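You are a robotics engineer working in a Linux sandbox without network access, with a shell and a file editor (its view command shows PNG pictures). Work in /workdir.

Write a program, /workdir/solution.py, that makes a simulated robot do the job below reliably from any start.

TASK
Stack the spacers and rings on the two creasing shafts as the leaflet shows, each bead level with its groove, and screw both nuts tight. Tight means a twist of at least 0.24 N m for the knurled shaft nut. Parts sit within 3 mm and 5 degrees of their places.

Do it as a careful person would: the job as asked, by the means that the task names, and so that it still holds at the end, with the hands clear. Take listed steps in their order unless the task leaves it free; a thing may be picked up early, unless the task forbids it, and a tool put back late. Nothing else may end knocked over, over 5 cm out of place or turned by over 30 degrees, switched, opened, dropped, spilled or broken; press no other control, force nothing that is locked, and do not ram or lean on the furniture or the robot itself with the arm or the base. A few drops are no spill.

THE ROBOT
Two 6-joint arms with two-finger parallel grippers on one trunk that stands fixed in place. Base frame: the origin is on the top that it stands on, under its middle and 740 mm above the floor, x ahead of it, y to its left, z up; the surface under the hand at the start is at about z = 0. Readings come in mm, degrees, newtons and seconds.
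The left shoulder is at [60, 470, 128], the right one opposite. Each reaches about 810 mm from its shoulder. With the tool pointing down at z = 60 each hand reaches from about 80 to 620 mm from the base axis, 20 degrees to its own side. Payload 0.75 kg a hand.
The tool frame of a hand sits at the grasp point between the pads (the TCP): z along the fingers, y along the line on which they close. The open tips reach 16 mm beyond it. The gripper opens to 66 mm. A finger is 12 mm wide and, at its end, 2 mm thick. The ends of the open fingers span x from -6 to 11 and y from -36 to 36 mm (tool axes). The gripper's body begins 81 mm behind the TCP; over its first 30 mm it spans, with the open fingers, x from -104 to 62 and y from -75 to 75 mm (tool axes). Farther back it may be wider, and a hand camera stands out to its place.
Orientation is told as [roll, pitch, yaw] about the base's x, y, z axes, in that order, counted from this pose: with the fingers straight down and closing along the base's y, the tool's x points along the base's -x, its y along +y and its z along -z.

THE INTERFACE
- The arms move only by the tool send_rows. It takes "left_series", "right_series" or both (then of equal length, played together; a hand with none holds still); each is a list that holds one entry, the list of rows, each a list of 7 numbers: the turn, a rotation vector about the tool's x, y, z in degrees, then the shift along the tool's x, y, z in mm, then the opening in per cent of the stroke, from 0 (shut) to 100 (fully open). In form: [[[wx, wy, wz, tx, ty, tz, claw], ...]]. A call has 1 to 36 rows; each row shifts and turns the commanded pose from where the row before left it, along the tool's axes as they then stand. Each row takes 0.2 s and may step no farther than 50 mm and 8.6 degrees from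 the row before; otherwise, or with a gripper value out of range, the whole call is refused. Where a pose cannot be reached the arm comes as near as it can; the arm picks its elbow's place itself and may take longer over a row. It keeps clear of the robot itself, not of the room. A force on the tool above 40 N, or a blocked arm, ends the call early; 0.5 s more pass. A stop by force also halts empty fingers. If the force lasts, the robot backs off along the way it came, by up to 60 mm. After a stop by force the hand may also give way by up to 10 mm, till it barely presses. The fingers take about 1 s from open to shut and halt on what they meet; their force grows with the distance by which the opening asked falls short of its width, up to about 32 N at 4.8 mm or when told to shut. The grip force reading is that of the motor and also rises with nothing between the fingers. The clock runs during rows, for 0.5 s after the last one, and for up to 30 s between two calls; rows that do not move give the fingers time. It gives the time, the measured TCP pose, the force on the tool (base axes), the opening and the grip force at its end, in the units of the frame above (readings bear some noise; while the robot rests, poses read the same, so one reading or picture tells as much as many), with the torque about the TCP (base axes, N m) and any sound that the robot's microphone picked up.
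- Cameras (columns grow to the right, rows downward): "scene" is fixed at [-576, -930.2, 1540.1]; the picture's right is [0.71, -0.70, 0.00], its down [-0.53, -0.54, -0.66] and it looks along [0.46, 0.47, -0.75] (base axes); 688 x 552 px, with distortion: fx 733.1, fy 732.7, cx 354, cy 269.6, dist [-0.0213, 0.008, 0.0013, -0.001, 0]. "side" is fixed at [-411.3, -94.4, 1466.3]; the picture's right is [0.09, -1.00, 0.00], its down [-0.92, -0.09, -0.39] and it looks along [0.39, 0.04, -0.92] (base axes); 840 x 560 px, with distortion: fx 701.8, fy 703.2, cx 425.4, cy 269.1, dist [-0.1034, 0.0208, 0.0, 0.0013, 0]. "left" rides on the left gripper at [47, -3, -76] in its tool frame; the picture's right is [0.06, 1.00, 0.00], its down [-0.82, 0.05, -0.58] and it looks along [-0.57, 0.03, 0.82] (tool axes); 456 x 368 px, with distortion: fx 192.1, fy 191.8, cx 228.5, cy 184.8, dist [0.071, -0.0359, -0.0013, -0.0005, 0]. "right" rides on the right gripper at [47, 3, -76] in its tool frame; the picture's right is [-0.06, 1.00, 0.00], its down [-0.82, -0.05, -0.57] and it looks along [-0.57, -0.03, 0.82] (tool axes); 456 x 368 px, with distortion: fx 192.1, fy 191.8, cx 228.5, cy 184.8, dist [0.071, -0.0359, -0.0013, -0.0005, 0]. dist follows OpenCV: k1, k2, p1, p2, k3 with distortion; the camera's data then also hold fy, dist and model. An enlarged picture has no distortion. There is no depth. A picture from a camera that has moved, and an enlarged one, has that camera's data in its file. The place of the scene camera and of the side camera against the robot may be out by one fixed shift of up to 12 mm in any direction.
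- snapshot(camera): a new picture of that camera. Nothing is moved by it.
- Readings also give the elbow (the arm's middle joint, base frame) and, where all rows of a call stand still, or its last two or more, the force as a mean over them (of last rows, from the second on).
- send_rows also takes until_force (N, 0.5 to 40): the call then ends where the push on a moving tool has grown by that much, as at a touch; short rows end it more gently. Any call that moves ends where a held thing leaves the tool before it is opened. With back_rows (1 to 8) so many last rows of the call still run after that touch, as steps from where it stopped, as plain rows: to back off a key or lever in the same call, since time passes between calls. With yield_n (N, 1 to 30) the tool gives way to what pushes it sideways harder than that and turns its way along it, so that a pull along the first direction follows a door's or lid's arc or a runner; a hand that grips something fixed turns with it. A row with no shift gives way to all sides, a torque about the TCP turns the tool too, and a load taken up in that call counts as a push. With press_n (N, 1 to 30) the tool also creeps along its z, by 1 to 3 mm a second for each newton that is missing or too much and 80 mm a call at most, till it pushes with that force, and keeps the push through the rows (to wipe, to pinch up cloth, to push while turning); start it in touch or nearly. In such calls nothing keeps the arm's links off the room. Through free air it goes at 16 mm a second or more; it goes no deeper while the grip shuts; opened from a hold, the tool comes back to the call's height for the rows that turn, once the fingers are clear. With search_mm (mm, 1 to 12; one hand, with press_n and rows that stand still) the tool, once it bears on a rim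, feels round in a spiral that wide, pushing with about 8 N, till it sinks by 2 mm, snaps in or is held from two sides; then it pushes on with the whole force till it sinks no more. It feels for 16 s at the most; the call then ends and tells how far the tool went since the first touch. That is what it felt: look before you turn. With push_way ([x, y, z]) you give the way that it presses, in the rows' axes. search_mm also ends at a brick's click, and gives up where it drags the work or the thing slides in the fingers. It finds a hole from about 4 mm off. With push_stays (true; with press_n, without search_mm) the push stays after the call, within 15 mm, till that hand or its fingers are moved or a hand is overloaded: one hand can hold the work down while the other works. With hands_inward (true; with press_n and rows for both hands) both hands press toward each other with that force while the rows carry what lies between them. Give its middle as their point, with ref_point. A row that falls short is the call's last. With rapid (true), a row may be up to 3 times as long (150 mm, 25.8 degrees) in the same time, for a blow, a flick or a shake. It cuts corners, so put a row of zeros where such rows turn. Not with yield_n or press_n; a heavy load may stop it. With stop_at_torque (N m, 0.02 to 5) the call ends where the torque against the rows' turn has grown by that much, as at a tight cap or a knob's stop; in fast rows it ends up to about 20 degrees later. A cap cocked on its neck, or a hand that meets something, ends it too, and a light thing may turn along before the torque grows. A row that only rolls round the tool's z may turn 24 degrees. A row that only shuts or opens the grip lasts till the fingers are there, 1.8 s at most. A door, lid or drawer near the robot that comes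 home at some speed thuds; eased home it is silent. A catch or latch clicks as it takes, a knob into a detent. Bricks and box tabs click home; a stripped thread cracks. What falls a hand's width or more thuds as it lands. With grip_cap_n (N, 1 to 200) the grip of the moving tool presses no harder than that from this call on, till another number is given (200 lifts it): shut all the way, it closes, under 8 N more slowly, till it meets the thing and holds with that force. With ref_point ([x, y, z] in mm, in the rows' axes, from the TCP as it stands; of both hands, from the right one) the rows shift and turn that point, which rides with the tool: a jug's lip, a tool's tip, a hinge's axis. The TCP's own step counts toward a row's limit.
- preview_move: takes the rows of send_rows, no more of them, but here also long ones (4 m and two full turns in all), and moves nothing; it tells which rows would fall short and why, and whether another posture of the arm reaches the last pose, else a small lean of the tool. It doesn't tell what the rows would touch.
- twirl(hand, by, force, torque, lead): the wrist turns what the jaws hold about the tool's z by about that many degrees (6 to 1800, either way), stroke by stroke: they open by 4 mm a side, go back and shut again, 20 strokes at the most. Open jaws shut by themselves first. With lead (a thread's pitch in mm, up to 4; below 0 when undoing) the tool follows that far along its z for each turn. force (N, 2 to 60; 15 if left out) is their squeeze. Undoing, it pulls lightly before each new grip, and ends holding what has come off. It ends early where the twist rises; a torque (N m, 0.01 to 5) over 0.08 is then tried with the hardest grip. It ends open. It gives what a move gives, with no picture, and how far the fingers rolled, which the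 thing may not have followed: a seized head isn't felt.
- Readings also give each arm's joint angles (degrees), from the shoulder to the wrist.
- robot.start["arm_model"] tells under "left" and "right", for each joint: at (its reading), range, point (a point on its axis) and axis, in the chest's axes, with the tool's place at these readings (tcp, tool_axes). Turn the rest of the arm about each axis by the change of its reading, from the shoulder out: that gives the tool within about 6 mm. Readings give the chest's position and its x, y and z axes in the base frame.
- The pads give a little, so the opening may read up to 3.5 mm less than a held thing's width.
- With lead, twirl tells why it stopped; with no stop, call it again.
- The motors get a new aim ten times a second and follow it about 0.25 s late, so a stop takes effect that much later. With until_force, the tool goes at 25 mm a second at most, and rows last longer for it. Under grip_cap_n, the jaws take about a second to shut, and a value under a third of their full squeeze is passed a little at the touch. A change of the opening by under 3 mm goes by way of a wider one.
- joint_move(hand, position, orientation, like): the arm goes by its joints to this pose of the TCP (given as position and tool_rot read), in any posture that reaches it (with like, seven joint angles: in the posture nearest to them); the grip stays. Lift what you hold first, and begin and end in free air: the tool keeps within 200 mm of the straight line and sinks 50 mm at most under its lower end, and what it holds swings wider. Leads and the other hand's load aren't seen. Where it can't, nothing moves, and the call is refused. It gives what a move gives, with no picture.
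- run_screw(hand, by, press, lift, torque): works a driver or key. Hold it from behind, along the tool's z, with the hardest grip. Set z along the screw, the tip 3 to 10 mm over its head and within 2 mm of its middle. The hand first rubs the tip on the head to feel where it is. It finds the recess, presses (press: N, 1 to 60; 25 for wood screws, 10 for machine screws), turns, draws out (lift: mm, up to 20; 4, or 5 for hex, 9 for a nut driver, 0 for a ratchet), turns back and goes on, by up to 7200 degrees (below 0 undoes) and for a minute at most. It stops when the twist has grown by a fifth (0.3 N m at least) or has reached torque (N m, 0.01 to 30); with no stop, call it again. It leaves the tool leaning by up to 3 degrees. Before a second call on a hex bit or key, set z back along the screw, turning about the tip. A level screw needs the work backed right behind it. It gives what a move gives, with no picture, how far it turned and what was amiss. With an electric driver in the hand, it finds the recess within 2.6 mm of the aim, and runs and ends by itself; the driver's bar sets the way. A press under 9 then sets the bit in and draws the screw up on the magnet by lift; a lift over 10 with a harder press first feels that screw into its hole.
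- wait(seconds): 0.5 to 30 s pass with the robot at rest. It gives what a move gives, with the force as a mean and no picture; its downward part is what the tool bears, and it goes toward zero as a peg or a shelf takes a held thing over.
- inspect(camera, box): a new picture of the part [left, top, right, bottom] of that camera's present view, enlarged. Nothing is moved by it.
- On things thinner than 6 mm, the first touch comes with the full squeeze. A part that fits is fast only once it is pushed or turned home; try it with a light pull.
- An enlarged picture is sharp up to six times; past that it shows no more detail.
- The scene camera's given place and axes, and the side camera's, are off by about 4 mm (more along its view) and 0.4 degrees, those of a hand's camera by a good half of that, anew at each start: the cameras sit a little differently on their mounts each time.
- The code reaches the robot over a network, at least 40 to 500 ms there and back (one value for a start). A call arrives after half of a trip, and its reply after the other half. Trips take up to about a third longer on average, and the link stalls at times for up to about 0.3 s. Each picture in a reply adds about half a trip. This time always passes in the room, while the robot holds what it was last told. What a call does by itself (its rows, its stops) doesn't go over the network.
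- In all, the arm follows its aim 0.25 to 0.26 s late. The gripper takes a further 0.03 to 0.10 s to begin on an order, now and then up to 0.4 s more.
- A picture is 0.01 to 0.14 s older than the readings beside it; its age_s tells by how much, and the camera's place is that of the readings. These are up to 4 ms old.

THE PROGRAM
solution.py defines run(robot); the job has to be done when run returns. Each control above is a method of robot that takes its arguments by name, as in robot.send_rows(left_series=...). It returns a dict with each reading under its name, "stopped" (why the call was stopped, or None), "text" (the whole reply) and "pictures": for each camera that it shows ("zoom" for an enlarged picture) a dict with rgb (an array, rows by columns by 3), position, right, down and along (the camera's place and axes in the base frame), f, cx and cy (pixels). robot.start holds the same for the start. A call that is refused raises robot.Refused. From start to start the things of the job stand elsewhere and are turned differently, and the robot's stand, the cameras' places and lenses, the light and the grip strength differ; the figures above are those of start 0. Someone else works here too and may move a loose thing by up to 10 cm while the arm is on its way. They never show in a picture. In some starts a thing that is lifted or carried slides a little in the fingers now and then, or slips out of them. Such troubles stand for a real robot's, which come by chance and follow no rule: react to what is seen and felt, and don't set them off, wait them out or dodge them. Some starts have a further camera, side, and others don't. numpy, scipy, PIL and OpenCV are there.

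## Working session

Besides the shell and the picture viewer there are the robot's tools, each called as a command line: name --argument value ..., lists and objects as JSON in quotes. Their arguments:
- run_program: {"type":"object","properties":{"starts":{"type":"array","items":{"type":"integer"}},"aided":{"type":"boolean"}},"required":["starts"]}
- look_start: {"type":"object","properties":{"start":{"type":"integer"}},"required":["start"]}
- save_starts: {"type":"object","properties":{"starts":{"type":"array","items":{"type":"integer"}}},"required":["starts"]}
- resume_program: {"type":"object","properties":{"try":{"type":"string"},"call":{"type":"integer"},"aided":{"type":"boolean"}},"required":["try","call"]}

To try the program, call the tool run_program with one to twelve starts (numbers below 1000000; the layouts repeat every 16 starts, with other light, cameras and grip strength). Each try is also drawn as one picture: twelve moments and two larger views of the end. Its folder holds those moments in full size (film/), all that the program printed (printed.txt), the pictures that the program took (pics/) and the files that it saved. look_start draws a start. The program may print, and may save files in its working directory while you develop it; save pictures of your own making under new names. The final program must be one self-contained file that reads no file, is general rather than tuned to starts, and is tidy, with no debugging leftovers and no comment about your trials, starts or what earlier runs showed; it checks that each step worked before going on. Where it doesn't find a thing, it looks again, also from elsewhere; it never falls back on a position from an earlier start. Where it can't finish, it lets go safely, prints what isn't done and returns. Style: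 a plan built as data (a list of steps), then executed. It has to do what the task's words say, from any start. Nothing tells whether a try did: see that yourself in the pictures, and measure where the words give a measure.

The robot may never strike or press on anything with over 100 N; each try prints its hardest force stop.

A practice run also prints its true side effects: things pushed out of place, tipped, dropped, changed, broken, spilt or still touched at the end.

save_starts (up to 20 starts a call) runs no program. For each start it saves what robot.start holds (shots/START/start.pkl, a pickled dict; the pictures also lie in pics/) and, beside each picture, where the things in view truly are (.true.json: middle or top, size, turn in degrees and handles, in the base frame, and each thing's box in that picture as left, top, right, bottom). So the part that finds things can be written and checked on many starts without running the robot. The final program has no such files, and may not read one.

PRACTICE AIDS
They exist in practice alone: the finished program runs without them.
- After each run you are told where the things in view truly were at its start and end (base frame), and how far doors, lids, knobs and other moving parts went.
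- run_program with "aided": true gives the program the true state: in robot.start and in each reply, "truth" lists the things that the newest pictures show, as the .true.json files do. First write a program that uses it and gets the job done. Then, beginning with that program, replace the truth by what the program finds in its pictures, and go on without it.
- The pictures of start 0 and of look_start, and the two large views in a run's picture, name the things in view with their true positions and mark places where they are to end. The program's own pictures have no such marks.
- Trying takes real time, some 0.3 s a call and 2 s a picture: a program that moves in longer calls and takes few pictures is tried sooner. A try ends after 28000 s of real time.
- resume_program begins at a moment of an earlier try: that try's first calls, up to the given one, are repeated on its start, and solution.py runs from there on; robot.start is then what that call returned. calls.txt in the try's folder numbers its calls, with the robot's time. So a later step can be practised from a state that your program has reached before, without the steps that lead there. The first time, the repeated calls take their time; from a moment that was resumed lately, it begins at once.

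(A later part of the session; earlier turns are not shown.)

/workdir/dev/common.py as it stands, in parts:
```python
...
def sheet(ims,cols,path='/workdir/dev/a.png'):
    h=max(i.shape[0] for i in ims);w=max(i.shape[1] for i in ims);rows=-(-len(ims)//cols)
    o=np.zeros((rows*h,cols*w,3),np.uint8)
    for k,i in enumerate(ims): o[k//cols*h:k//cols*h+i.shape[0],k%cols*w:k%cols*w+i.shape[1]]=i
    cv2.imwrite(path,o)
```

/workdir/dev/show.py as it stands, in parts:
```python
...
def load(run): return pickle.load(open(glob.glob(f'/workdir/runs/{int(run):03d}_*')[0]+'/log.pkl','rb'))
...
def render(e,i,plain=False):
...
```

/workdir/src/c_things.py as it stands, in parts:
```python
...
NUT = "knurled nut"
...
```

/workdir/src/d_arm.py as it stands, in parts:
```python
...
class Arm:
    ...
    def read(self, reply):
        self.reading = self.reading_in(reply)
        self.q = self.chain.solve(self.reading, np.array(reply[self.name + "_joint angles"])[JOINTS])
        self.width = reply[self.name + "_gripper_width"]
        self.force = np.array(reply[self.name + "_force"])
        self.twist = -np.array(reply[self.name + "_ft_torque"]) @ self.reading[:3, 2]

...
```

```bash
cd /workdir; python3 dev/stat.py 20 | cut -c1-230
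```

```text
020_start1 sight 0.61#182-,0.62/0.75 | exami 0.61#154knu,0.69/0.81 z-2..2 | check 0.55#149gre,0.59/0.8 | level 0.71#196knu,0.77/0.85 z0..1 | grip_ 0.49#190knu,0.57/0.62 | twist ['0.68', '0.65'] Fz 12.2 feel 0 relay 0
      425 TROUBLE the orange spacer is not in the fingers
      491     TEXT 682.0 heard: thud
      492     TEXT 682.9 stopped in row 1 (right hand): the held thing left the tool; the commanded pose is now the measured one
      492 TROUBLE stopped in row 1 (right hand): the held thing left the tool; the commanded pose is now the measured one
020_start13 sight 0.58#158-,0.62/0.73 | exami 0.53#86bra,0.58/0.73 z-2..3 | check 0.55#153knu,0.56/0.75 | level 0.7#159knu,0.71/0.81 z-2..1 | grip_ 0.51#169knu,0.52/0.57 | twist ['0.56', '0.6'] Fz 29.9 feel 0 relay 0
       61     TEXT 110.2 stopped in row 1 (right hand): the force on the tool passed its limit at 40 N (the readings are from after the stop); the commanded pose is now the me
      463     TEXT 690.1 stopped in row 1 (right hand): the force on the tool passed its limit at 40 N (the readings are from after the stop); the commanded pose is now the me
      600 TROUBLE the knurled nut is not in the fingers
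020_start14 sight 0.6#48-,0.7/0.77 | exami 0.73#26blu,0.74/0.78 z1..2 | check 0.47#41red,0.66/0.74 | level 0.0#51red,0.31/0.37 z-6..0 | twist [] Fz 19.7 feel 0 relay 0
      138 TROUBLE the red spacer is not down on its seat
      184 TROUBLE no red spacer is in sight
      219 TROUBLE no red spacer is in sight
      253 TROUBLE no red spacer is in sight
      287 TROUBLE no red spacer is in sight
      321 TROUBLE no red spacer is in sight
      356 TROUBLE no red spacer is in sight
      390 TROUBLE no red spacer is in sight
020_start2 sight 0.6#2-,0.62/0.73 | exami 0.64#136knu,0.66/0.79 z-2..3 | check 0.56#137knu,0.58/0.78 | level 0.73#143knu,0.74/0.85 z-0..1 | grip_ 0.46#152knu,0.46/0.55 | twist ['0.17', '0.4'] Fz 27.6 feel 0 relay 0
      153     TEXT 202.1 stopped in row 1 (left hand): the force on the tool passed its limit at 40 N (the readings are from after the stop); the commanded pose is now the mea
      242     TEXT 310.3 stopped in row 6 (left hand): the held thing left the tool; the commanded pose is now the measured one
      242 TROUBLE stopped in row 6 (left hand): the held thing left the tool; the commanded pose is now the measured one
      342 TROUBLE the hand cannot come down on the brass bead ring this way
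      357     TEXT 451.8 stopped in row 6 (left hand): the held thing left the tool; the commanded pose is now the measured one
      357 TROUBLE stopped in row 6 (left hand): the held thing left the tool; the commanded pose is now the measured one
      372     TEXT 469.3 stopped in row 1 (left hand): the force on the tool passed its limit at 40 N (the readings are from after the stop); the commanded pose is now the mea
      374 TROUBLE the pose is out of reach
      392     TEXT 494.9 stopped in row 1 (left hand): the force on the tool passed its limit at 40 N (the readings are from after the stop); the commanded pose is now the mea
      850     TEXT 1001.7 stopped in row 6 (right hand): the held thing left the tool; the commanded pose is now the measured one
      850 TROUBLE stopped in row 6 (right hand): the held thing left the tool; the commanded pose is now the measured one
020_start4 sight 0.48#10-,0.49/0.72 | exami 0.61#35red,0.71/0.75 z-2..3 | check 0.65#31blu,0.66/0.72 | level 0.0#61bra,0.22/0.28 z-6..7 | twist [] Fz 22.6 feel 0 relay 0
      189 TROUBLE the brass bead ring is not down on its seat
      234     TEXT 288.5 heard: thud
      247 TROUBLE the brass bead ring is not down on its seat
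      290 TROUBLE no brass bead ring is in sight
      324 TROUBLE no brass bead ring is in sight
      358 TROUBLE no brass bead ring is in sight
      392 TROUBLE no brass bead ring is in sight
      427 TROUBLE no brass bead ring is in sight
      461 TROUBLE no brass bead ring is in sight
020_start6 sight 0.55#158-,0.58/0.7 | exami 0.59#36red,0.59/0.76 z-3..3 | check 0.54#88bra,0.57/0.76 | level 0.72#134knu,0.72/0.81 z-0..1 | grip_ 0.49#172knu,0.51/0.58 | twist ['0.42', '0.27'] Fz 13.9 feel 0 relay 0
```

```bash
cd /workdir; for s in 1 13 2 6; do echo == $s; awk '/ tighten /{print ""; printf "T: "} / roll 2 2/{printf "%s/%s ", $6, $8} / roll -/{printf "| "} /torque grew/{printf "STOP "}' runs/020_start$s/trace.txt; echo; done
```

```text
== 1

T: | | | | | | | | STOP | 149.4/0.14 146.8/0.06 145.8/0.22 143.9/0.26 142.3/0.28 140.0/0.27 138.4/0.33 136.5/0.34 134.7/0.37 132.7/0.4 131.0/0.45 129.4/0.51 127.9/0.57 126.3/0.68 
T: | | | | | | | | | STOP | -148.9/0.06 -148.0/0.24 -146.7/0.3 -145.0/0.43 -143.4/0.51 -141.6/0.52 -140.2/0.57 -138.6/0.65 
== 13

T: | | | | | | | | STOP | 150.8/0.25 149.2/0.36 147.5/0.41 145.6/0.45 143.9/0.43 142.2/0.5 140.0/0.47 138.2/0.54 136.0/0.48 133.9/0.44 131.5/0.33 128.7/0.25 126.6/0.21 124.6/0.26 | 149.3/0.26 147.8/0.3 146.1/0.35 144.3/0.41 142.7/0.45 141.2/0.5 139.6/0.55 137.2/0.56 
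T: | | | | | | | | STOP | -149.7/0.19 -147.9/0.22 -146.0/0.22 -144.1/0.22 -142.6/0.21 -140.3/0.3 -138.7/0.32 -136.8/0.31 -135.0/0.39 -133.4/0.46 -131.6/0.47 -130.1/0.56 -128.3/0.6 
== 2

T: | | | | | | | | STOP | 149.1/0.17 146.6/0.13 144.5/0.11 142.5/0.12 140.8/0.1 139.1/0.16 137.2/0.23 135.4/0.27 133.9/0.33 132.0/0.27 130.2/0.31 127.8/0.36 125.7/0.28 123.8/0.35 | 148.8/0.24 146.8/0.28 144.7/0.26 142.4/0.21 140.2/0.21 138.1/0.15 135.5/0.07 133.3/0.05 131.8/0.09 130.5/0.24 129.4/0.37 127.7/0.43 125.8/0.44 123.6/0.38 | 149.4/0.27 147.7/0.31 145.1/0.25 143.7/0.26 141.2/0.25 139.0/0.22 137.0/0.22 134.9/0.19 132.2/0.05 130.6/0.12 129.2/0.22 127.6/0.27 126.3/0.33 124.6/0.43 | 149.0/0.27 147.0/0.3 145.0/0.26 142.6/0.21 140.5/0.23 138.0/0.15 136.0/0.12 134.0/0.16 132.0/0.16 129.7/0.11 127.7/0.13 126.7/0.2 125.2/0.37 124.2/0.44 | 149.8/0.25 148.1/0.33 145.7/0.37 143.8/0.27 141.2/0.14 139.3/0.25 137.6/0.23 135.1/0.15 132.5/0.11 130.4/0.03 127.8/-0.01 126.6/0.12 125.6/0.26 123.9/0.36 | 149.6/0.37 147.5/0.38 145.6/0.4 143.8/0.4 141.8/0.42 139.7/0.34 136.8/0.2 134.7/0.19 133.2/0.23 131.2/0.25 128.4/0.17 126.1/0.11 125.0/0.23 122.8/0.25 | 148.7/0.31 147.2/0.39 145.0/0.33 143.0/0.29 140.6/0.32 138.7/0.21 136.4/0.24 134.4/0.21 132.1/0.2 129.8/0.14 127.3/0.08 125.3/0.07 123.8/0.15 122.9/0.27 | 150.0/0.3 148.7/0.38 146.5/0.37 144.6/0.33 141.9/0.29 140.6/0.29 137.3/0.1 135.6/0.24 133.7/0.17 131.7/0.24 130.1/0.27 128.2/0.33 126.3/0.33 124.8/0.43 | 149.2/0.26 148.3/0.5 146.0/0.41 143.8/0.42 141.5/0.36 139.3/0.34 137.3/0.31 135.0/0.26 132.7/0.22 130.6/0.19 128.2/0.1 126.3/0.09 123.5/0.04 122.5/0.17 
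T: | | | | | | | | STOP | -149.2/0.21 -147.2/0.26 -145.4/0.31 -143.5/0.29 -141.7/0.35 -139.8/0.41 -138.0/0.41 -136.4/0.4 -134.3/0.43 -132.1/0.45 -130.4/0.42 -128.1/0.39 -126.4/0.41 -123.8/0.33 | -148.3/0.2 -145.6/0.11 -144.0/0.09 -141.9/0.1 -139.8/0.13 -138.2/0.19 -136.6/0.21 -135.2/0.31 -133.4/0.33 -131.2/0.35 -129.0/0.31 -127.6/0.36 -125.3/0.31 -123.3/0.32 | -149.2/0.23 -147.0/0.21 -143.8/0.05 -142.3/0.12 -140.7/0.12 -138.5/0.17 -136.7/0.2 -135.1/0.25 -133.1/0.27 -131.2/0.29 -129.8/0.3 -127.9/0.38 -126.0/0.37 -123.8/0.35 | -149.4/0.28 -147.2/0.24 -145.0/0.21 -143.0/0.13 -141.0/0.2 -138.4/0.07 -136.0/0.03 -134.7/0.15 -133.3/0.2 -131.8/0.3 -130.3/0.4 -128.1/0.4 -126.4/0.47 -124.3/0.42 | -149.5/0.27 -147.8/0.29 -145.5/0.27 -143.4/0.21 -141.0/0.22 -138.9/0.16 -136.3/0.07 -134.3/0.07 -132.7/0.2 -131.1/0.29 -129.8/0.3 -128.2/0.38 -126.3/0.42 -124.0/0.4 
== 6

T: | STOP | | | | | | | STOP | 148.7/0.12 147.2/0.25 145.6/0.25 143.8/0.29 141.9/0.3 140.1/0.35 137.8/0.37 136.4/0.38 134.4/0.41 131.9/0.33 128.2/0.1 128.1/0.35 125.3/0.23 122.5/0.17 | 148.4/0.05 146.8/0.1 144.6/0.11 143.0/0.21 141.5/0.27 139.7/0.29 138.0/0.37 136.2/0.39 134.3/0.39 132.0/0.32 130.5/0.4 127.9/0.4 126.4/0.38 122.1/0.1 | 148.1/0.15 145.9/0.12 144.0/0.1 142.0/0.06 140.3/0.16 138.6/0.25 136.9/0.3 135.0/0.31 133.5/0.35 131.7/0.47 129.4/0.42 127.7/0.41 125.4/0.39 123.3/0.38 | 149.3/0.27 147.0/0.25 144.5/0.2 141.8/0.06 139.7/0.08 138.4/0.11 136.7/0.22 135.1/0.26 133.2/0.3 131.8/0.36 129.8/0.36 128.1/0.43 126.0/0.42 124.2/0.42 
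T: | | | | | | | | STOP | -150.0/0.33 -148.2/0.32 -145.8/0.3 -143.7/0.26 -141.4/0.22 -139.4/0.2 -136.8/0.06 -134.7/0.1 -132.9/0.13 -131.4/0.2 -129.9/0.27 -128.5/0.33 -126.9/0.43 -125.2/0.52 | -149.9/0.35 -148.6/0.38 -146.5/0.37 -144.3/0.33 -141.6/0.32 -139.9/0.29 -137.5/0.22 -135.3/0.2 -133.0/0.14 -130.8/0.11 -128.2/0.01 -126.7/0.12 -126.0/0.27 -124.9/0.41 | -149.3/0.28 -147.8/0.39 -145.4/0.37 -144.2/0.46 -142.0/0.46 -139.9/0.4 -136.5/0.21 -135.1/0.43 -132.6/0.27 -130.8/0.26 -128.8/0.3 -127.3/0.37 -126.0/0.45 -124.1/0.47 | -149.5/0.37 -148.3/0.49 -146.4/0.48 -144.4/0.47 -142.3/0.46 -140.0/0.46 -138.5/0.43 -136.0/0.47 -133.6/0.39 -130.8/0.3 -128.7/0.22 -126.8/0.24 -125.1/0.31 -123.5/0.27 
```

```bash
cd /workdir; awk '$1>=158 && $1<=250' runs/020_start4/trace.txt | cut -c1-190
```

```text
 158     slide bring_over z 204.5 err [ 1.2 -3.3  0.3] [-0.2 -0.   0.2] F [  4.9 -17.    2.9] w 51.4
 159   #50 check_load bra 0.83 91 [-0.1 -0.3  0.   0.1 -0.6 -0.2] z 184.8
 160     slide settle z 194.7 err [-0.3  0.9  1.2] [-0.1 -0.2 -0.2] F [  3.8 -16.3   2.2] w 51.4
 161     slide settle z 194.7 err [-1.1  2.1  1.3] [0.2 0.1 0.2] F [-2.8  9.7 -6.5] w 51.4
 162     slide settle z 194.7 err [ 0.6 -1.  -1. ] [0.1 0.1 0.2] F [-2.1  7.1 -2.5] w 51.4
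 163     slide settle z 194.7 err [ 1.8 -1.3 -1.3] [-0.2 -0.2 -0.3] F [  4.5 -14.7   1.9] w 51.4
 164     slide lower z 192.7 err [ 0.  -1.  -0.2] [-0.   0.  -0.2] F [  4.5 -15.7   0.7] w 51.4
 165     slide settle z 191.7 err [-0.9  0.9 -0.4] [-0.   0.3 -0. ] F [  4.7 -17.1   2.4] w 51.4
 166     slide settle z 191.7 err [-0.9  0.7 -0. ] [ 0.  -0.   0.3] F [ 1.6 -7.8 -2. ] w 51.4
 167     slide settle z 191.7 err [0.3 0.7 0.4] [ 0.2 -0.1  0.1] F [ 0.2 -1.8 -4.1] w 51.4
 168     slide lower z 182.7 err [-1.7 -0.6  2.9] [-0.2 -0.4  0.1] F [ 1.5 -1.2  1.8] w 51.4
 169     slide lower z 182.7 err [0.1 0.5 1.6] [ 0.1 -0.2  0.1] F [-1.5  1.5  0.4] w 51.4
 170     slide lower z 168.0 err [ 0.7 -0.6  1.5] [ 0.  -0.2  0. ] F [ 1.9 -1.5  4.2] w 51.4
 171     slide settle z 167.0 err [ 0.7  0.3 -0.9] [ 0.  -0.1  0. ] F [ 0.9 -2.7  3.6] w 51.4
 172     slide settle z 167.0 err [-0.1  0.7 -1.7] [-0.   0.1  0. ] F [-1.1  6.4 -3.7] w 51.4
 173     slide settle z 167.0 err [-0.9  1.6 -1.2] [-0.   0.5  0. ] F [-4.2 12.3 -6.4] w 51.4
 174     slide lower z 158.0 err [ 0.1 -2.6  3.2] [ 0.1 -0.3 -0.3] F [-0.1 -2.2  4. ] w 51.5
 175     slide lower z 158.0 err [-0.6 -1.3  0.2] [-0.  -0.1 -0.2] F [  2.2 -10.3   5. ] w 50.5
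 176   #51 check_load bra 0.7 93 [ 0.6  9.9 -0.  -1.7  0.2 -0. ] z 138.1
 177     slide lower z 140.2 err [ 0.  -0.4 13.6] [-0.  -1.3  0.1] F [-1.   1.6 22.6] w 50.5
 177 release left
 179     slide rise z 210.9 err [  0.3   1.  -17.9] [0.  1.9 0. ] F [ 1.1 -0.2 -5.8] w 65.7
 180     slide rise z 210.8 err [0.1 0.4 0.5] [ 0.  -0.   0.1] F [-0.8  0.3 -6.6] w 65.7
 182   #52 sight_fixture - 0.7 377 [-0.1 -0.  -0.1 -0.4 -0.2  0.3] z 0.3
 183   #53 level_of bra 0.27 88 [-0.   0.   0.   0.1  0.4 -5.2] z 48.5
 185   #54 sight_fixture - 0.7 248 [-0.  -0.1  0.1  0.3 -0.1 -0.3] z -0.3
 186   #55 level_of bra 0.28 87 [-0.  -0.  -0.   0.   0.6 -5.7] z 48.0
 188   #56 sight_fixture - 0.72 376 [ 0.1  0.1 -0.1 -0.1 -0.2 -0. ] z -0.0
 189   #57 level_of bra 0.22 90 [ 0.  0.  0. -0. -0. -0.] z 53.7
 189 TROUBLE the brass bead ring is not down on its seat
 189 let_go
 191 stack brass bead ring bead
 193   #58 sight_fixture - 0.72 319 [-0.  -0.2  0.   0.4  0.8  0.5] z 0.5
 194   #59 level_of bra 0.23 90 [-0.   0.  -0.   0.2  0.1 -1.2] z 52.5
 196   #60 sight_fixture - 0.86 84 [-0.  -0.1  0.   0.7 -0.5 -0.4] z -0.4
 197   #61 level_of bra 0.0 0 [0. 0. 0. 0. 0. 0.] z 53.7
 199   #62 sight_fixture - 0.74 374 [ 0.  -0.1 -0.   1.   2.1  1.3] z 1.3
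 200   #63 level_of bra 0.27 90 [-0.   0.   0.   0.3  0.1 -2. ] z 51.7
 200 look_over left [170.   63.8   0. ]
 202   #64 parts [('bla', 0.91, 259, 17), ('bra', 0.85, 254, 143), ('sil', 0.8, 15, 123)]
 202 pick brass bead ring ('left', 0, -104, -75)
 205     slide pick z 79.3 err [ 1.1 -2.8  3.3] [-0.7 -0.7 -0. ] F [ 1.8 -2.1  5.2] w 65.7
 206   #65 examine bra 0.71 100 [-0.1 -0.1  0.  -1.9 -0.  -0.6] z -0.6
 207     slide pick z 35.7 err [ 0.4  0.6 -0.1] [-0.  -0.1 -0.1] F [ 0.9 -1.3  4.7] w 65.7
 208   #66 examine bra 0.73 100 [-0.1 -0.2  0.  -0.4 -0.   0.5] z -0.1
 209     slide settle z 34.2 err [-0.3  0.7 -1.3] [0.4 0.2 0.1] F [-2.   2.6  1.5] w 65.7
 210     slide settle z 34.2 err [-0.7 -0.1 -1.6] [0.1 0.2 0.1] F [ 4.5 -6.2 -1.1] w 65.7
 211     slide settle z 34.2 err [-0.   0.4 -1.8] [ 0.2  0.1 -0.3] F [ 3.5 -5.  -4.3] w 65.7
 212     slide settle z 34.2 err [ 0.4  0.6 -1.4] [ 0.   0.3 -0.1] F [ 1.5 -2.9 -6. ] w 65.7
 213     slide settle z 34.2 err [-0.1  0.7 -0.3] [0.2 0.2 0.3] F [ 1.  -2.4 -6.5] w 65.7
 214     slide pick z 21.2 err [ 0.2 -3.4  4. ] [-0.3 -0.5 -0.1] F [ 1.  -2.5  4.4] w 65.7
 215     slide settle z 18.2 err [1.2 1.  0.2] [-0.5  0.1 -0. ] F [ 1.2 -2.   4.5] w 65.7
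 216     slide settle z 18.2 err [-0.5  2.1 -1.2] [0.3 0.3 0. ] F [-4.9  8.3  1.1] w 65.7
 217     slide settle z 18.2 err [-0.4 -0.2 -0.3] [ 0.4  0.  -0.1] F [-4.8  8.   0.7] w 65.7
 219     slide pick z 68.2 err [-1.9  2.5 -5.7] [0.5 0.2 0.1] F [  0.2  -0.6 -10.9] w 52.2
 220   #67 check_load bra 0.8 92 [-0.2  0.3 -0.  -1.5  1.  -0.4] z 44.1
 220 bring_over left bead -74.81034555943712
 221     slide rise z 214.0 err [0.9 1.3 0.4] [ 0.   0.4 -0.4] F [ 0.7 -2.5 -9. ] w 52.2
 223   #68 check_load bra 0.8 89 [-0.  -0.4 -0.   0.3 -1.   0.1] z 193.5
 224   #69 sight_fixture - 0.49 188 [ 0.  -0.2  0.4  0.3  0.1  0.2] z 0.2
 225     slide bring_over z 202.9 err [ 1.8 -4.1 -0.1] [-0.1 -0.3 -0.1] F [  3.9 -16.9   1.6] w 52.2
 226   #70 check_load bra 0.78 92 [-0.1  0.1  0.  -0.3  0.7 -0.3] z 184.3
 227     slide settle z 193.2 err [-0.   1.8  0.5] [0. 0. 0.] F [  4.3 -15.9   1.9] w 52.2
 228     slide settle z 193.2 err [-0.4  1.1  0.5] [ 0.2 -0.1 -0.1] F [-0.9  4.9 -2.8] w 52.2
 229     slide lower z 191.2 err [-0.9 -0.8  2.5] [ 0.1 -0.6 -0.1] F [0.1 1.5 0.2] w 52.2
 230     slide settle z 190.2 err [ 0.5  0.  -0.8] [-0.3  0.2  0. ] F [-1.9  5.7 -2.7] w 52.2
 231     slide settle z 190.2 err [-0.2 -0.7 -0.6] [-0.1  0.1  0. ] F [  1.2 -10.5   2. ] w 52.2
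 232     slide settle z 190.2 err [-0.1 -0.1 -2.2] [ 0.2  0.2 -0.1] F [  3.9 -16.9   1.4] w 52.2
 233     slide lower z 181.2 err [0.2 0.3 1.5] [0.  0.  0.3] F [  4.5 -15.    1.6] w 52.2
 234     TEXT 288.5 heard: thud
 234     slide lower z 166.5 err [-0.  -0.4  2.4] [-0.1 -0.6  0.3] F [ 1.1 -2.6  3.2] w 52.2
 235     slide settle z 165.5 err [-0.6  0.7 -1.5] [ 0.1  0.4 -0. ] F [-0.6  3.6  0.5] w 52.2
 236     slide settle z 165.5 err [-0.6  0.9 -1.7] [ 0.1  0.5 -0. ] F [-0.9  3.  -4.1] w 52.2
 237     slide settle z 165.5 err [ 1.  -0.1 -1.4] [-0.1  0.  -0. ] F [ 1.8 -5.5 -3. ] w 52.2
 238     slide lower z 156.5 err [ 0.9 -0.3  2.2] [ 0.1 -0.3 -0.1] F [ 2.7 -6.6  2.4] w 52.2
 239   #71 check_load bra 0.68 91 [ 0.1  1.3  0.  -0.3 -0.1  0.1] z 140.2
 240     slide lower z 140.7 err [-0.7  0.3  2.1] [ 0.  -0.4 -0.1] F [ 0.4 -0.8  3.7] w 52.2
 241     slide lower z 120.7 err [ 0.2 -0.1 -0.1] [-0.   0.1 -0. ] F [ 0.6 -0.7  3.7] w 52.2
 242     slide lower z 96.7 err [-0.3 -0.2  0.5] [-0.  -0.   0.1] F [ 0.6 -1.2  3.4] w 52.2
 242 release left
 244     slide rise z 211.0 err [ 0.   1.1 -5.2] [-0.   0.7 -0. ] F [ 0.5 -1.1 -6.2] w 65.9
 246   #72 sight_fixture - 0.67 324 [-0.  -0.2  0.   1.2  0.1  0. ] z 0.0
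 247   #73 level_of bra 0.49 90 [-0.   0.   0.   0.5  0.4 -4.4] z 49.3
 247 TROUBLE the brass bead ring is not down on its seat
 247 let_go
 249 stack brass bead ring bead
```

```bash
cd /workdir; awk '$1>=100 && $1<=140' runs/020_start14/trace.txt | cut -c1-190; cd dev; sed -i 's|def load(run): return .*|def load(run):\n    r,_,s=str(run).partition("_");return pickle.load(open(glob.glob(f"/workdir/runs/{int(r):03d}_start{s or chr(42)}")[0]+"/log.pkl","rb"))|' show.py; python3 - <<'EOF'
from show import *
A=load('20_4');B=load('20_14')
sheet([render(A[i],i,True) for i in (50,51,52)]+[render(B[i],i,True) for i in (40,41,42)],3)
EOF
```

```text
 100     slide pick z 24.1 err [ 0.1 -0.  -0.2] [0.1 0.  0.1] F [ 0.8 -1.9  6.1] w 50.0
 101     slide settle z 21.1 err [ 0.4  0.1 -0.4] [0.2 0.1 0.4] F [-0.2 -1.9  6.2] w 50.0
 103     slide pick z 70.6 err [ 0.1  2.6 -1. ] [-0.2 -0.2 -0.4] F [-0.7 -0.4 -7.8] w 32.0
 104   #37 check_load red 0.74 85 [ 0.1 -1.1  0.   1.5 -0.1  0. ] z 49.6
 104 bring_over left groove -83.1029098069792
 105     slide rise z 215.7 err [ 0.4  0.6 -1.4] [16.9  5.4 -7.7] F [ 0.1  2.9 -5.7] w 32.0
 108   #38 check_load red 0.67 87 [-0.4  0.3 -0.  -2.2 -0.7 -0.5] z 189.3
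 109   #39 sight_fixture - 0.75 137 [ 0.2  0.1 -0.1 -0.6 -0.5  0.1] z 0.1
 110     slide bring_over z 205.3 err [ 0.8 -1.3 -3.5] [ 0.2 -0.   0. ] F [  3.2 -21.9   5. ] w 32.0
 111   #40 check_load red 0.69 87 [-0.   0.1 -0.  -0.2 -0.2  0.5] z 181.7
 112     slide settle z 194.8 err [-0.7 -0.5  0.9] [ 0. -0.  0.] F [  3.3 -21.6   3.8] w 32.0
 113     slide lower z 192.8 err [-0.7  0.1  0.6] [-0.  -0.   0.1] F [  1.2 -19.3   3.7] w 32.0
 114     slide settle z 191.8 err [0.3 0.6 0.8] [-0.1 -0.  -0.1] F [-0.5 -1.4 -3.1] w 32.0
 115     slide settle z 191.8 err [0.4 0.6 1. ] [-0.1 -0.  -0.2] F [-0.2  6.2 -3.9] w 32.0
 116     slide settle z 191.8 err [-0.2  0.4  1.2] [ 0.1 -0.   0.1] F [-2.  10.1 -3.6] w 32.0
 117     slide lower z 182.8 err [-0.4 -0.4  3.9] [ 0.1 -0.3  0.1] F [-0.4 -5.9  4.4] w 32.0
 118     slide lower z 182.8 err [ 0.   0.4 -1.2] [0.  0.2 0.1] F [-1.3 12.  -3.6] w 32.0
 119     slide lower z 168.1 err [ 0.5 -0.6  0.6] [-0.1 -0.1 -0.3] F [ 0.4 -5.9  5.2] w 32.0
 120     slide settle z 167.1 err [ 0.3 -0.1 -1.4] [-0.1 -0.  -0. ] F [ 1.7 -8.   4.1] w 32.0
 121     slide settle z 167.1 err [ 0.2  1.4 -2.3] [-0.1  0.5 -0. ] F [-2.1  8.2 -4.3] w 32.0
 122     slide settle z 167.1 err [-1.1  0.4 -0.9] [0.3 0.2 0.1] F [-0.9  4.5 -2.8] w 32.0
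 123     slide lower z 158.1 err [-0.5 -2.4  8.6] [ 0.2 -0.7  0.2] F [-0.1 -1.2  6.9] w 32.0
 124     slide lower z 158.1 err [-0.2 -0.5 -0.4] [-0.1 -0.6  0.1] F [ 1.3 -9.3 10.4] w 31.8
 125   #41 check_load red 0.47 90 [ 0.5 18.3 -0.   0.7  0.4 -2.5] z 135.2
 126     slide lower z 139.7 err [-0.3  0.5 16.7] [-0.  -1.4 -0.1] F [-1.1  4.3 19.7] w 31.8
 126 release left
 128     slide rise z 211.1 err [  0.9   1.3 -19.5] [-0.1  2.  -0. ] F [-2.3  9.2 -6.3] w 49.6
 129     slide rise z 211.2 err [ 0.3 -0.3 -1.4] [-0.   0.  -0.1] F [-3.1 16.6 -7.4] w 49.6
 131   #42 sight_fixture - 0.8 388 [ 0.   0.1 -0.  -0.5  1.   0.1] z 0.1
 132   #43 level_of red 0.37 86 [-0.  -0.  -0.   0.   0.4 -5.6] z 34.1
 134   #44 sight_fixture - 0.82 314 [ 0.   0.2  0.1 -0.2  0.  -0.2] z -0.2
 135   #45 level_of red 0.38 72 [-0.   0.  -0.   0.2  0.4 -4.4] z 35.3
 137   #46 sight_fixture - 0.77 386 [ 0.1 -0.  -0.1 -0.7  0.6 -0. ] z -0.0
 138   #47 level_of red 0.38 86 [-0.   0.   0.   0.2  0.3 -6.2] z 33.5
 138 TROUBLE the red spacer is not down on its seat
 138 let_go
 140 stack red spacer groove
```

View /workdir/dev/a.png

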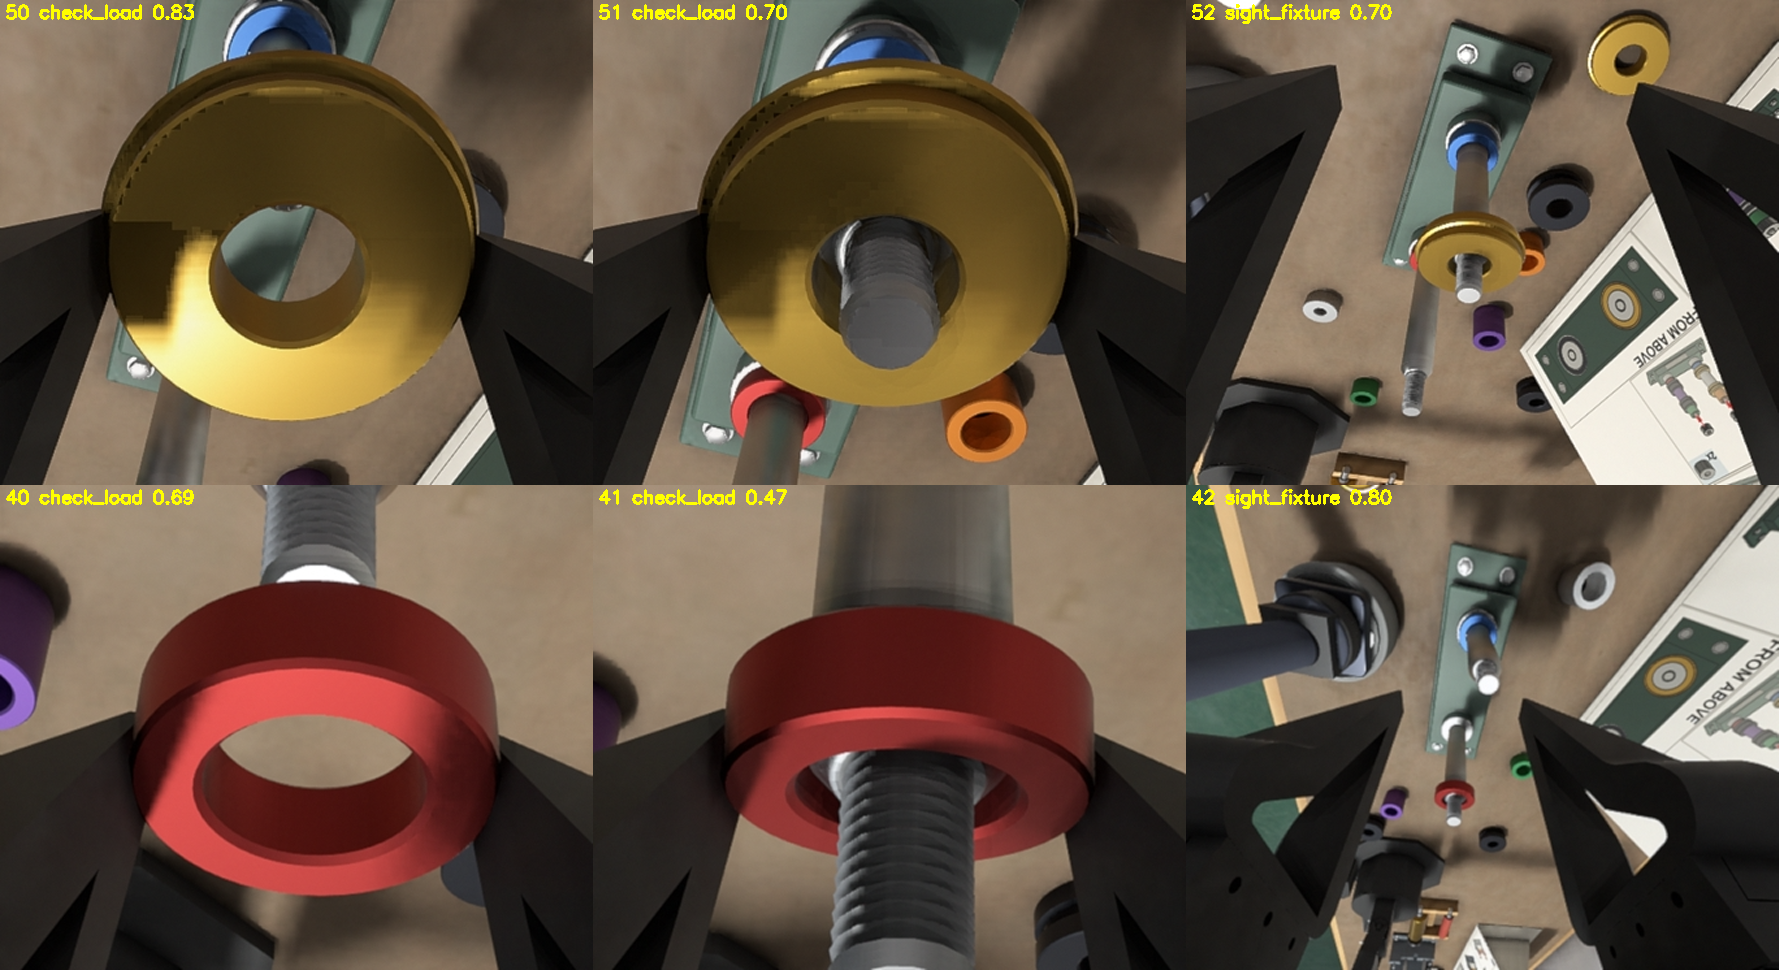

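```bash
cd /workdir; cat > dev/t11.py <<'EOF'
import re,glob,numpy as np,sys
np.set_printoptions(precision=1,suppress=True,linewidth=200)
S={}
for d in sorted(glob.glob('/workdir/runs/020_*')+glob.glob('/workdir/runs/015_*')):
    L=open(d+'/trace.txt').read().split('\n');seq=None
    for l in L:
        if 'bring_over' in l and 'slide' not in l: seq=[];name=None
        if seq is None: continue
        m=re.search(r'slide (\w+) z (\S+) err \[(.*?)\]',l)
        if m: seq.append((m[1],float(m[2]),np.array(m[3].split(),float)))
        m=re.search(r'check_load (\w+) \S+ \d+ \[(.*?)\] z (\S+)',l)
        if m: seq.append(('check',m[1],np.array(m[2].split(),float)))
        if ' release' in l:
            ch=[s for s in seq if s[0]=='check'];z0=[s for s in seq if s[0]=='bring_over'][-1][1]-16
            low=[(round(s[1]-z0),s[2]) for s in seq if s[0]=='lower']
            first={}
            for k,e in low: first.setdefault(k,e)
            for k in(4,-6,-21,-31): 
                if k in first: S.setdefault(k,[]).append(first[k])
            S.setdefault('tilt',[]).append((ch[-1][1],ch[-1][2][1],ch[-1][2][3],np.hypot(*first.get(-31,np.zeros(3))[:2])))
            seq=None
for k in(4,-6,-21,-31):
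    E=np.array(S[k]);print(k,len(E),'lat',np.percentile(np.hypot(E[:,0],E[:,1]),[25,50,75,90,100]),'z',np.percentile(E[:,2],[0,25,50,75,100]))
for n in sorted({t[0] for t in S['tilt']}): print(n,[(float(t[1]),round(float(t[3]),1)) for t in S['tilt'] if t[0]==n])
EOF
python3 dev/t11.py; head -5 runs/020_start1/calls.txt
```

```text
1 3.6 s send_rows
2 5.0 s send_rows
3 5.2 s inspect
4 7.9 s inspect
5 9.3 s inspectTraceback (most recent call last):
  File "/workdir/dev/t11.py", line 14, in <module>
    ch=[s for s in seq if s[0]=='check'];z0=[s for s in seq if s[0]=='bring_over'][-1][1]-16
                                            ~~~~~~~~~~~~~~~~~~~~~~~~~~~~~~~~~~~~~~^^^^
IndexError: list index out of range
```

```bash
cd /workdir/dev; python3 - <<'EOF'
from show import *
for s in(1,2,6,13):
    L=load(f'20_{s}');out=[]
    for e in L:
        if e['who']=='grip_nut' or (e['who']=='level_of' and e['name']==NUT):
            T=e['truth'];T=T if isinstance(T,list) else T['things']
            p=e['expected'][:3,3]
            n=[t for t in T if 'nut' in t['name'] and np.hypot(*(np.array(t['centre'][:2])-p[:2]))<10]
            if n: out.append(f"{'L' if e['who']=='level_of' else ''}{n[0]['centre'][2]:.0f}/{[v for k,v in n[0].items() if 'turn' in k or 'yaw' in k][0]:.0f}")
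    print(s,' '.join(out))
print(n[0])
EOF
```

```text
1 L166/25 166/25 164/89 163/154 162/-145 160/-84 159/-23 157/35 156/95 155/29 L155/11 L166/49 166/49 166/112 165/178 163/-119 162/-59 160/2 159/62 157/124 156/-176 155/86 L155/81
2 L166/-91 166/-91 164/-22 163/37 162/97 160/158 159/-140 157/-81 156/-22 155/-97 155/-103 155/-106 155/-107 155/-108 155/-109 155/-110 155/-111 155/-112 L155/-113 L166/-62 166/-62 165/0 163/61 162/121 160/-179 159/-119 157/-59 156/1 155/-92 155/-106 155/-108 155/-109 155/-111 L155/-112
6 L166/92 166/92 165/-105 163/-44 162/24 161/93 159/154 158/-146 156/-86 155/89 155/83 155/79 155/76 L155/74 L166/-68 166/-68 164/-7 163/56 162/122 160/-176 159/-116 157/-55 156/6 155/-76 155/-79 155/-82 155/-86 L155/-89
13 L166/79 166/79 165/142 163/-155 162/-93 160/-33 159/28 157/88 156/148 155/62 155/50 L155/47 L166/73 166/73 164/127 163/-173 162/-115 160/-55 159/4 157/64 156/124 155/67 L155/44
{'name': 'knurled shaft nut', 'centre': [130.0, -90.0, 155.0], 'size': [36.0, 36.0, 15.0], 'yaw': 44.0, 'tilt': 0, 'foot_top_z': [148.0, 163.0]}
```

```bash
cd /workdir; sed -i "s/        if ' release' in l:/        if 'TROUBLE' in l: seq=None;continue\n        if ' release' in l:/" dev/t11.py; python3 dev/t11.py
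```

```text
4 70 lat [0.5 0.8 1.1 1.6 2.6] z [-2.2  0.1  0.9  1.5  3.3]
-6 70 lat [0.6 0.9 1.7 2.2 3.1] z [-2.   0.3  1.6  3.3  6.4]
-21 43 lat [0.5 0.8 1.1 1.4 1.8] z [-2.1 -0.5  0.2  1.   5.8]
-31 43 lat [0.5 0.9 1.4 1.8 2.8] z [-2.7  0.9  1.6  3.   8.6]
bla [(7.5, 1.4), (0.2, 1.8), (-0.1, 1.1), (-0.0, 0.0), (0.0, 0.0), (1.2, 0.6), (1.4, 0.7), (-0.1, 0.0), (-0.0, 1.1), (-0.1, 0.7), (3.2, 1.1), (-0.0, 0.8)]
blu [(0.8, 0.9), (0.2, 1.1), (0.2, 0.0), (-7.3, 0.0), (-0.4, 0.4), (0.2, 1.8), (0.1, 1.5), (-5.4, 0.0)]
bra [(0.4, 0.7), (3.5, 1.3), (1.3, 1.7), (0.6, 0.4), (0.3, 0.2), (1.2, 0.0), (1.0, 0.0), (0.3, 0.0), (3.1, 0.0), (0.2, 1.0), (9.9, 0.0), (1.3, 0.0), (8.2, 0.0), (0.2, 0.9)]
gre [(-0.1, 0.0), (-0.3, 0.1), (-0.1, 0.5), (0.1, 0.7), (0.0, 0.3), (0.3, 0.1)]
knu [(0.3, 0.0), (1.8, 0.0), (-1.3, 0.0), (0.3, 0.0), (0.1, 0.0), (1.9, 0.0), (0.1, 0.0), (-0.0, 0.0), (-0.1, 0.0), (0.6, 0.0), (0.0, 0.0), (0.4, 0.0)]
ora [(0.2, 0.0), (0.9, 0.4), (-0.0, 0.0), (0.3, 0.0), (3.1, 1.6), (0.0, 0.9)]
pur [(0.8, 0.0), (0.0, 0.3), (0.0, 0.7), (0.1, 0.8), (4.4, 2.5), (0.0, 1.0)]
red [(0.0, 0.4), (1.8, 0.3), (2.2, 1.2), (10.4, 0.0), (18.3, 2.5), (11.7, 1.9), (0.3, 0.0), (0.2, 1.3)]
sil [(2.1, 0.0), (-1.6, 1.6), (-0.0, 0.2), (1.0, 0.0), (0.3, 2.8), (-0.1, 0.0)]
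```

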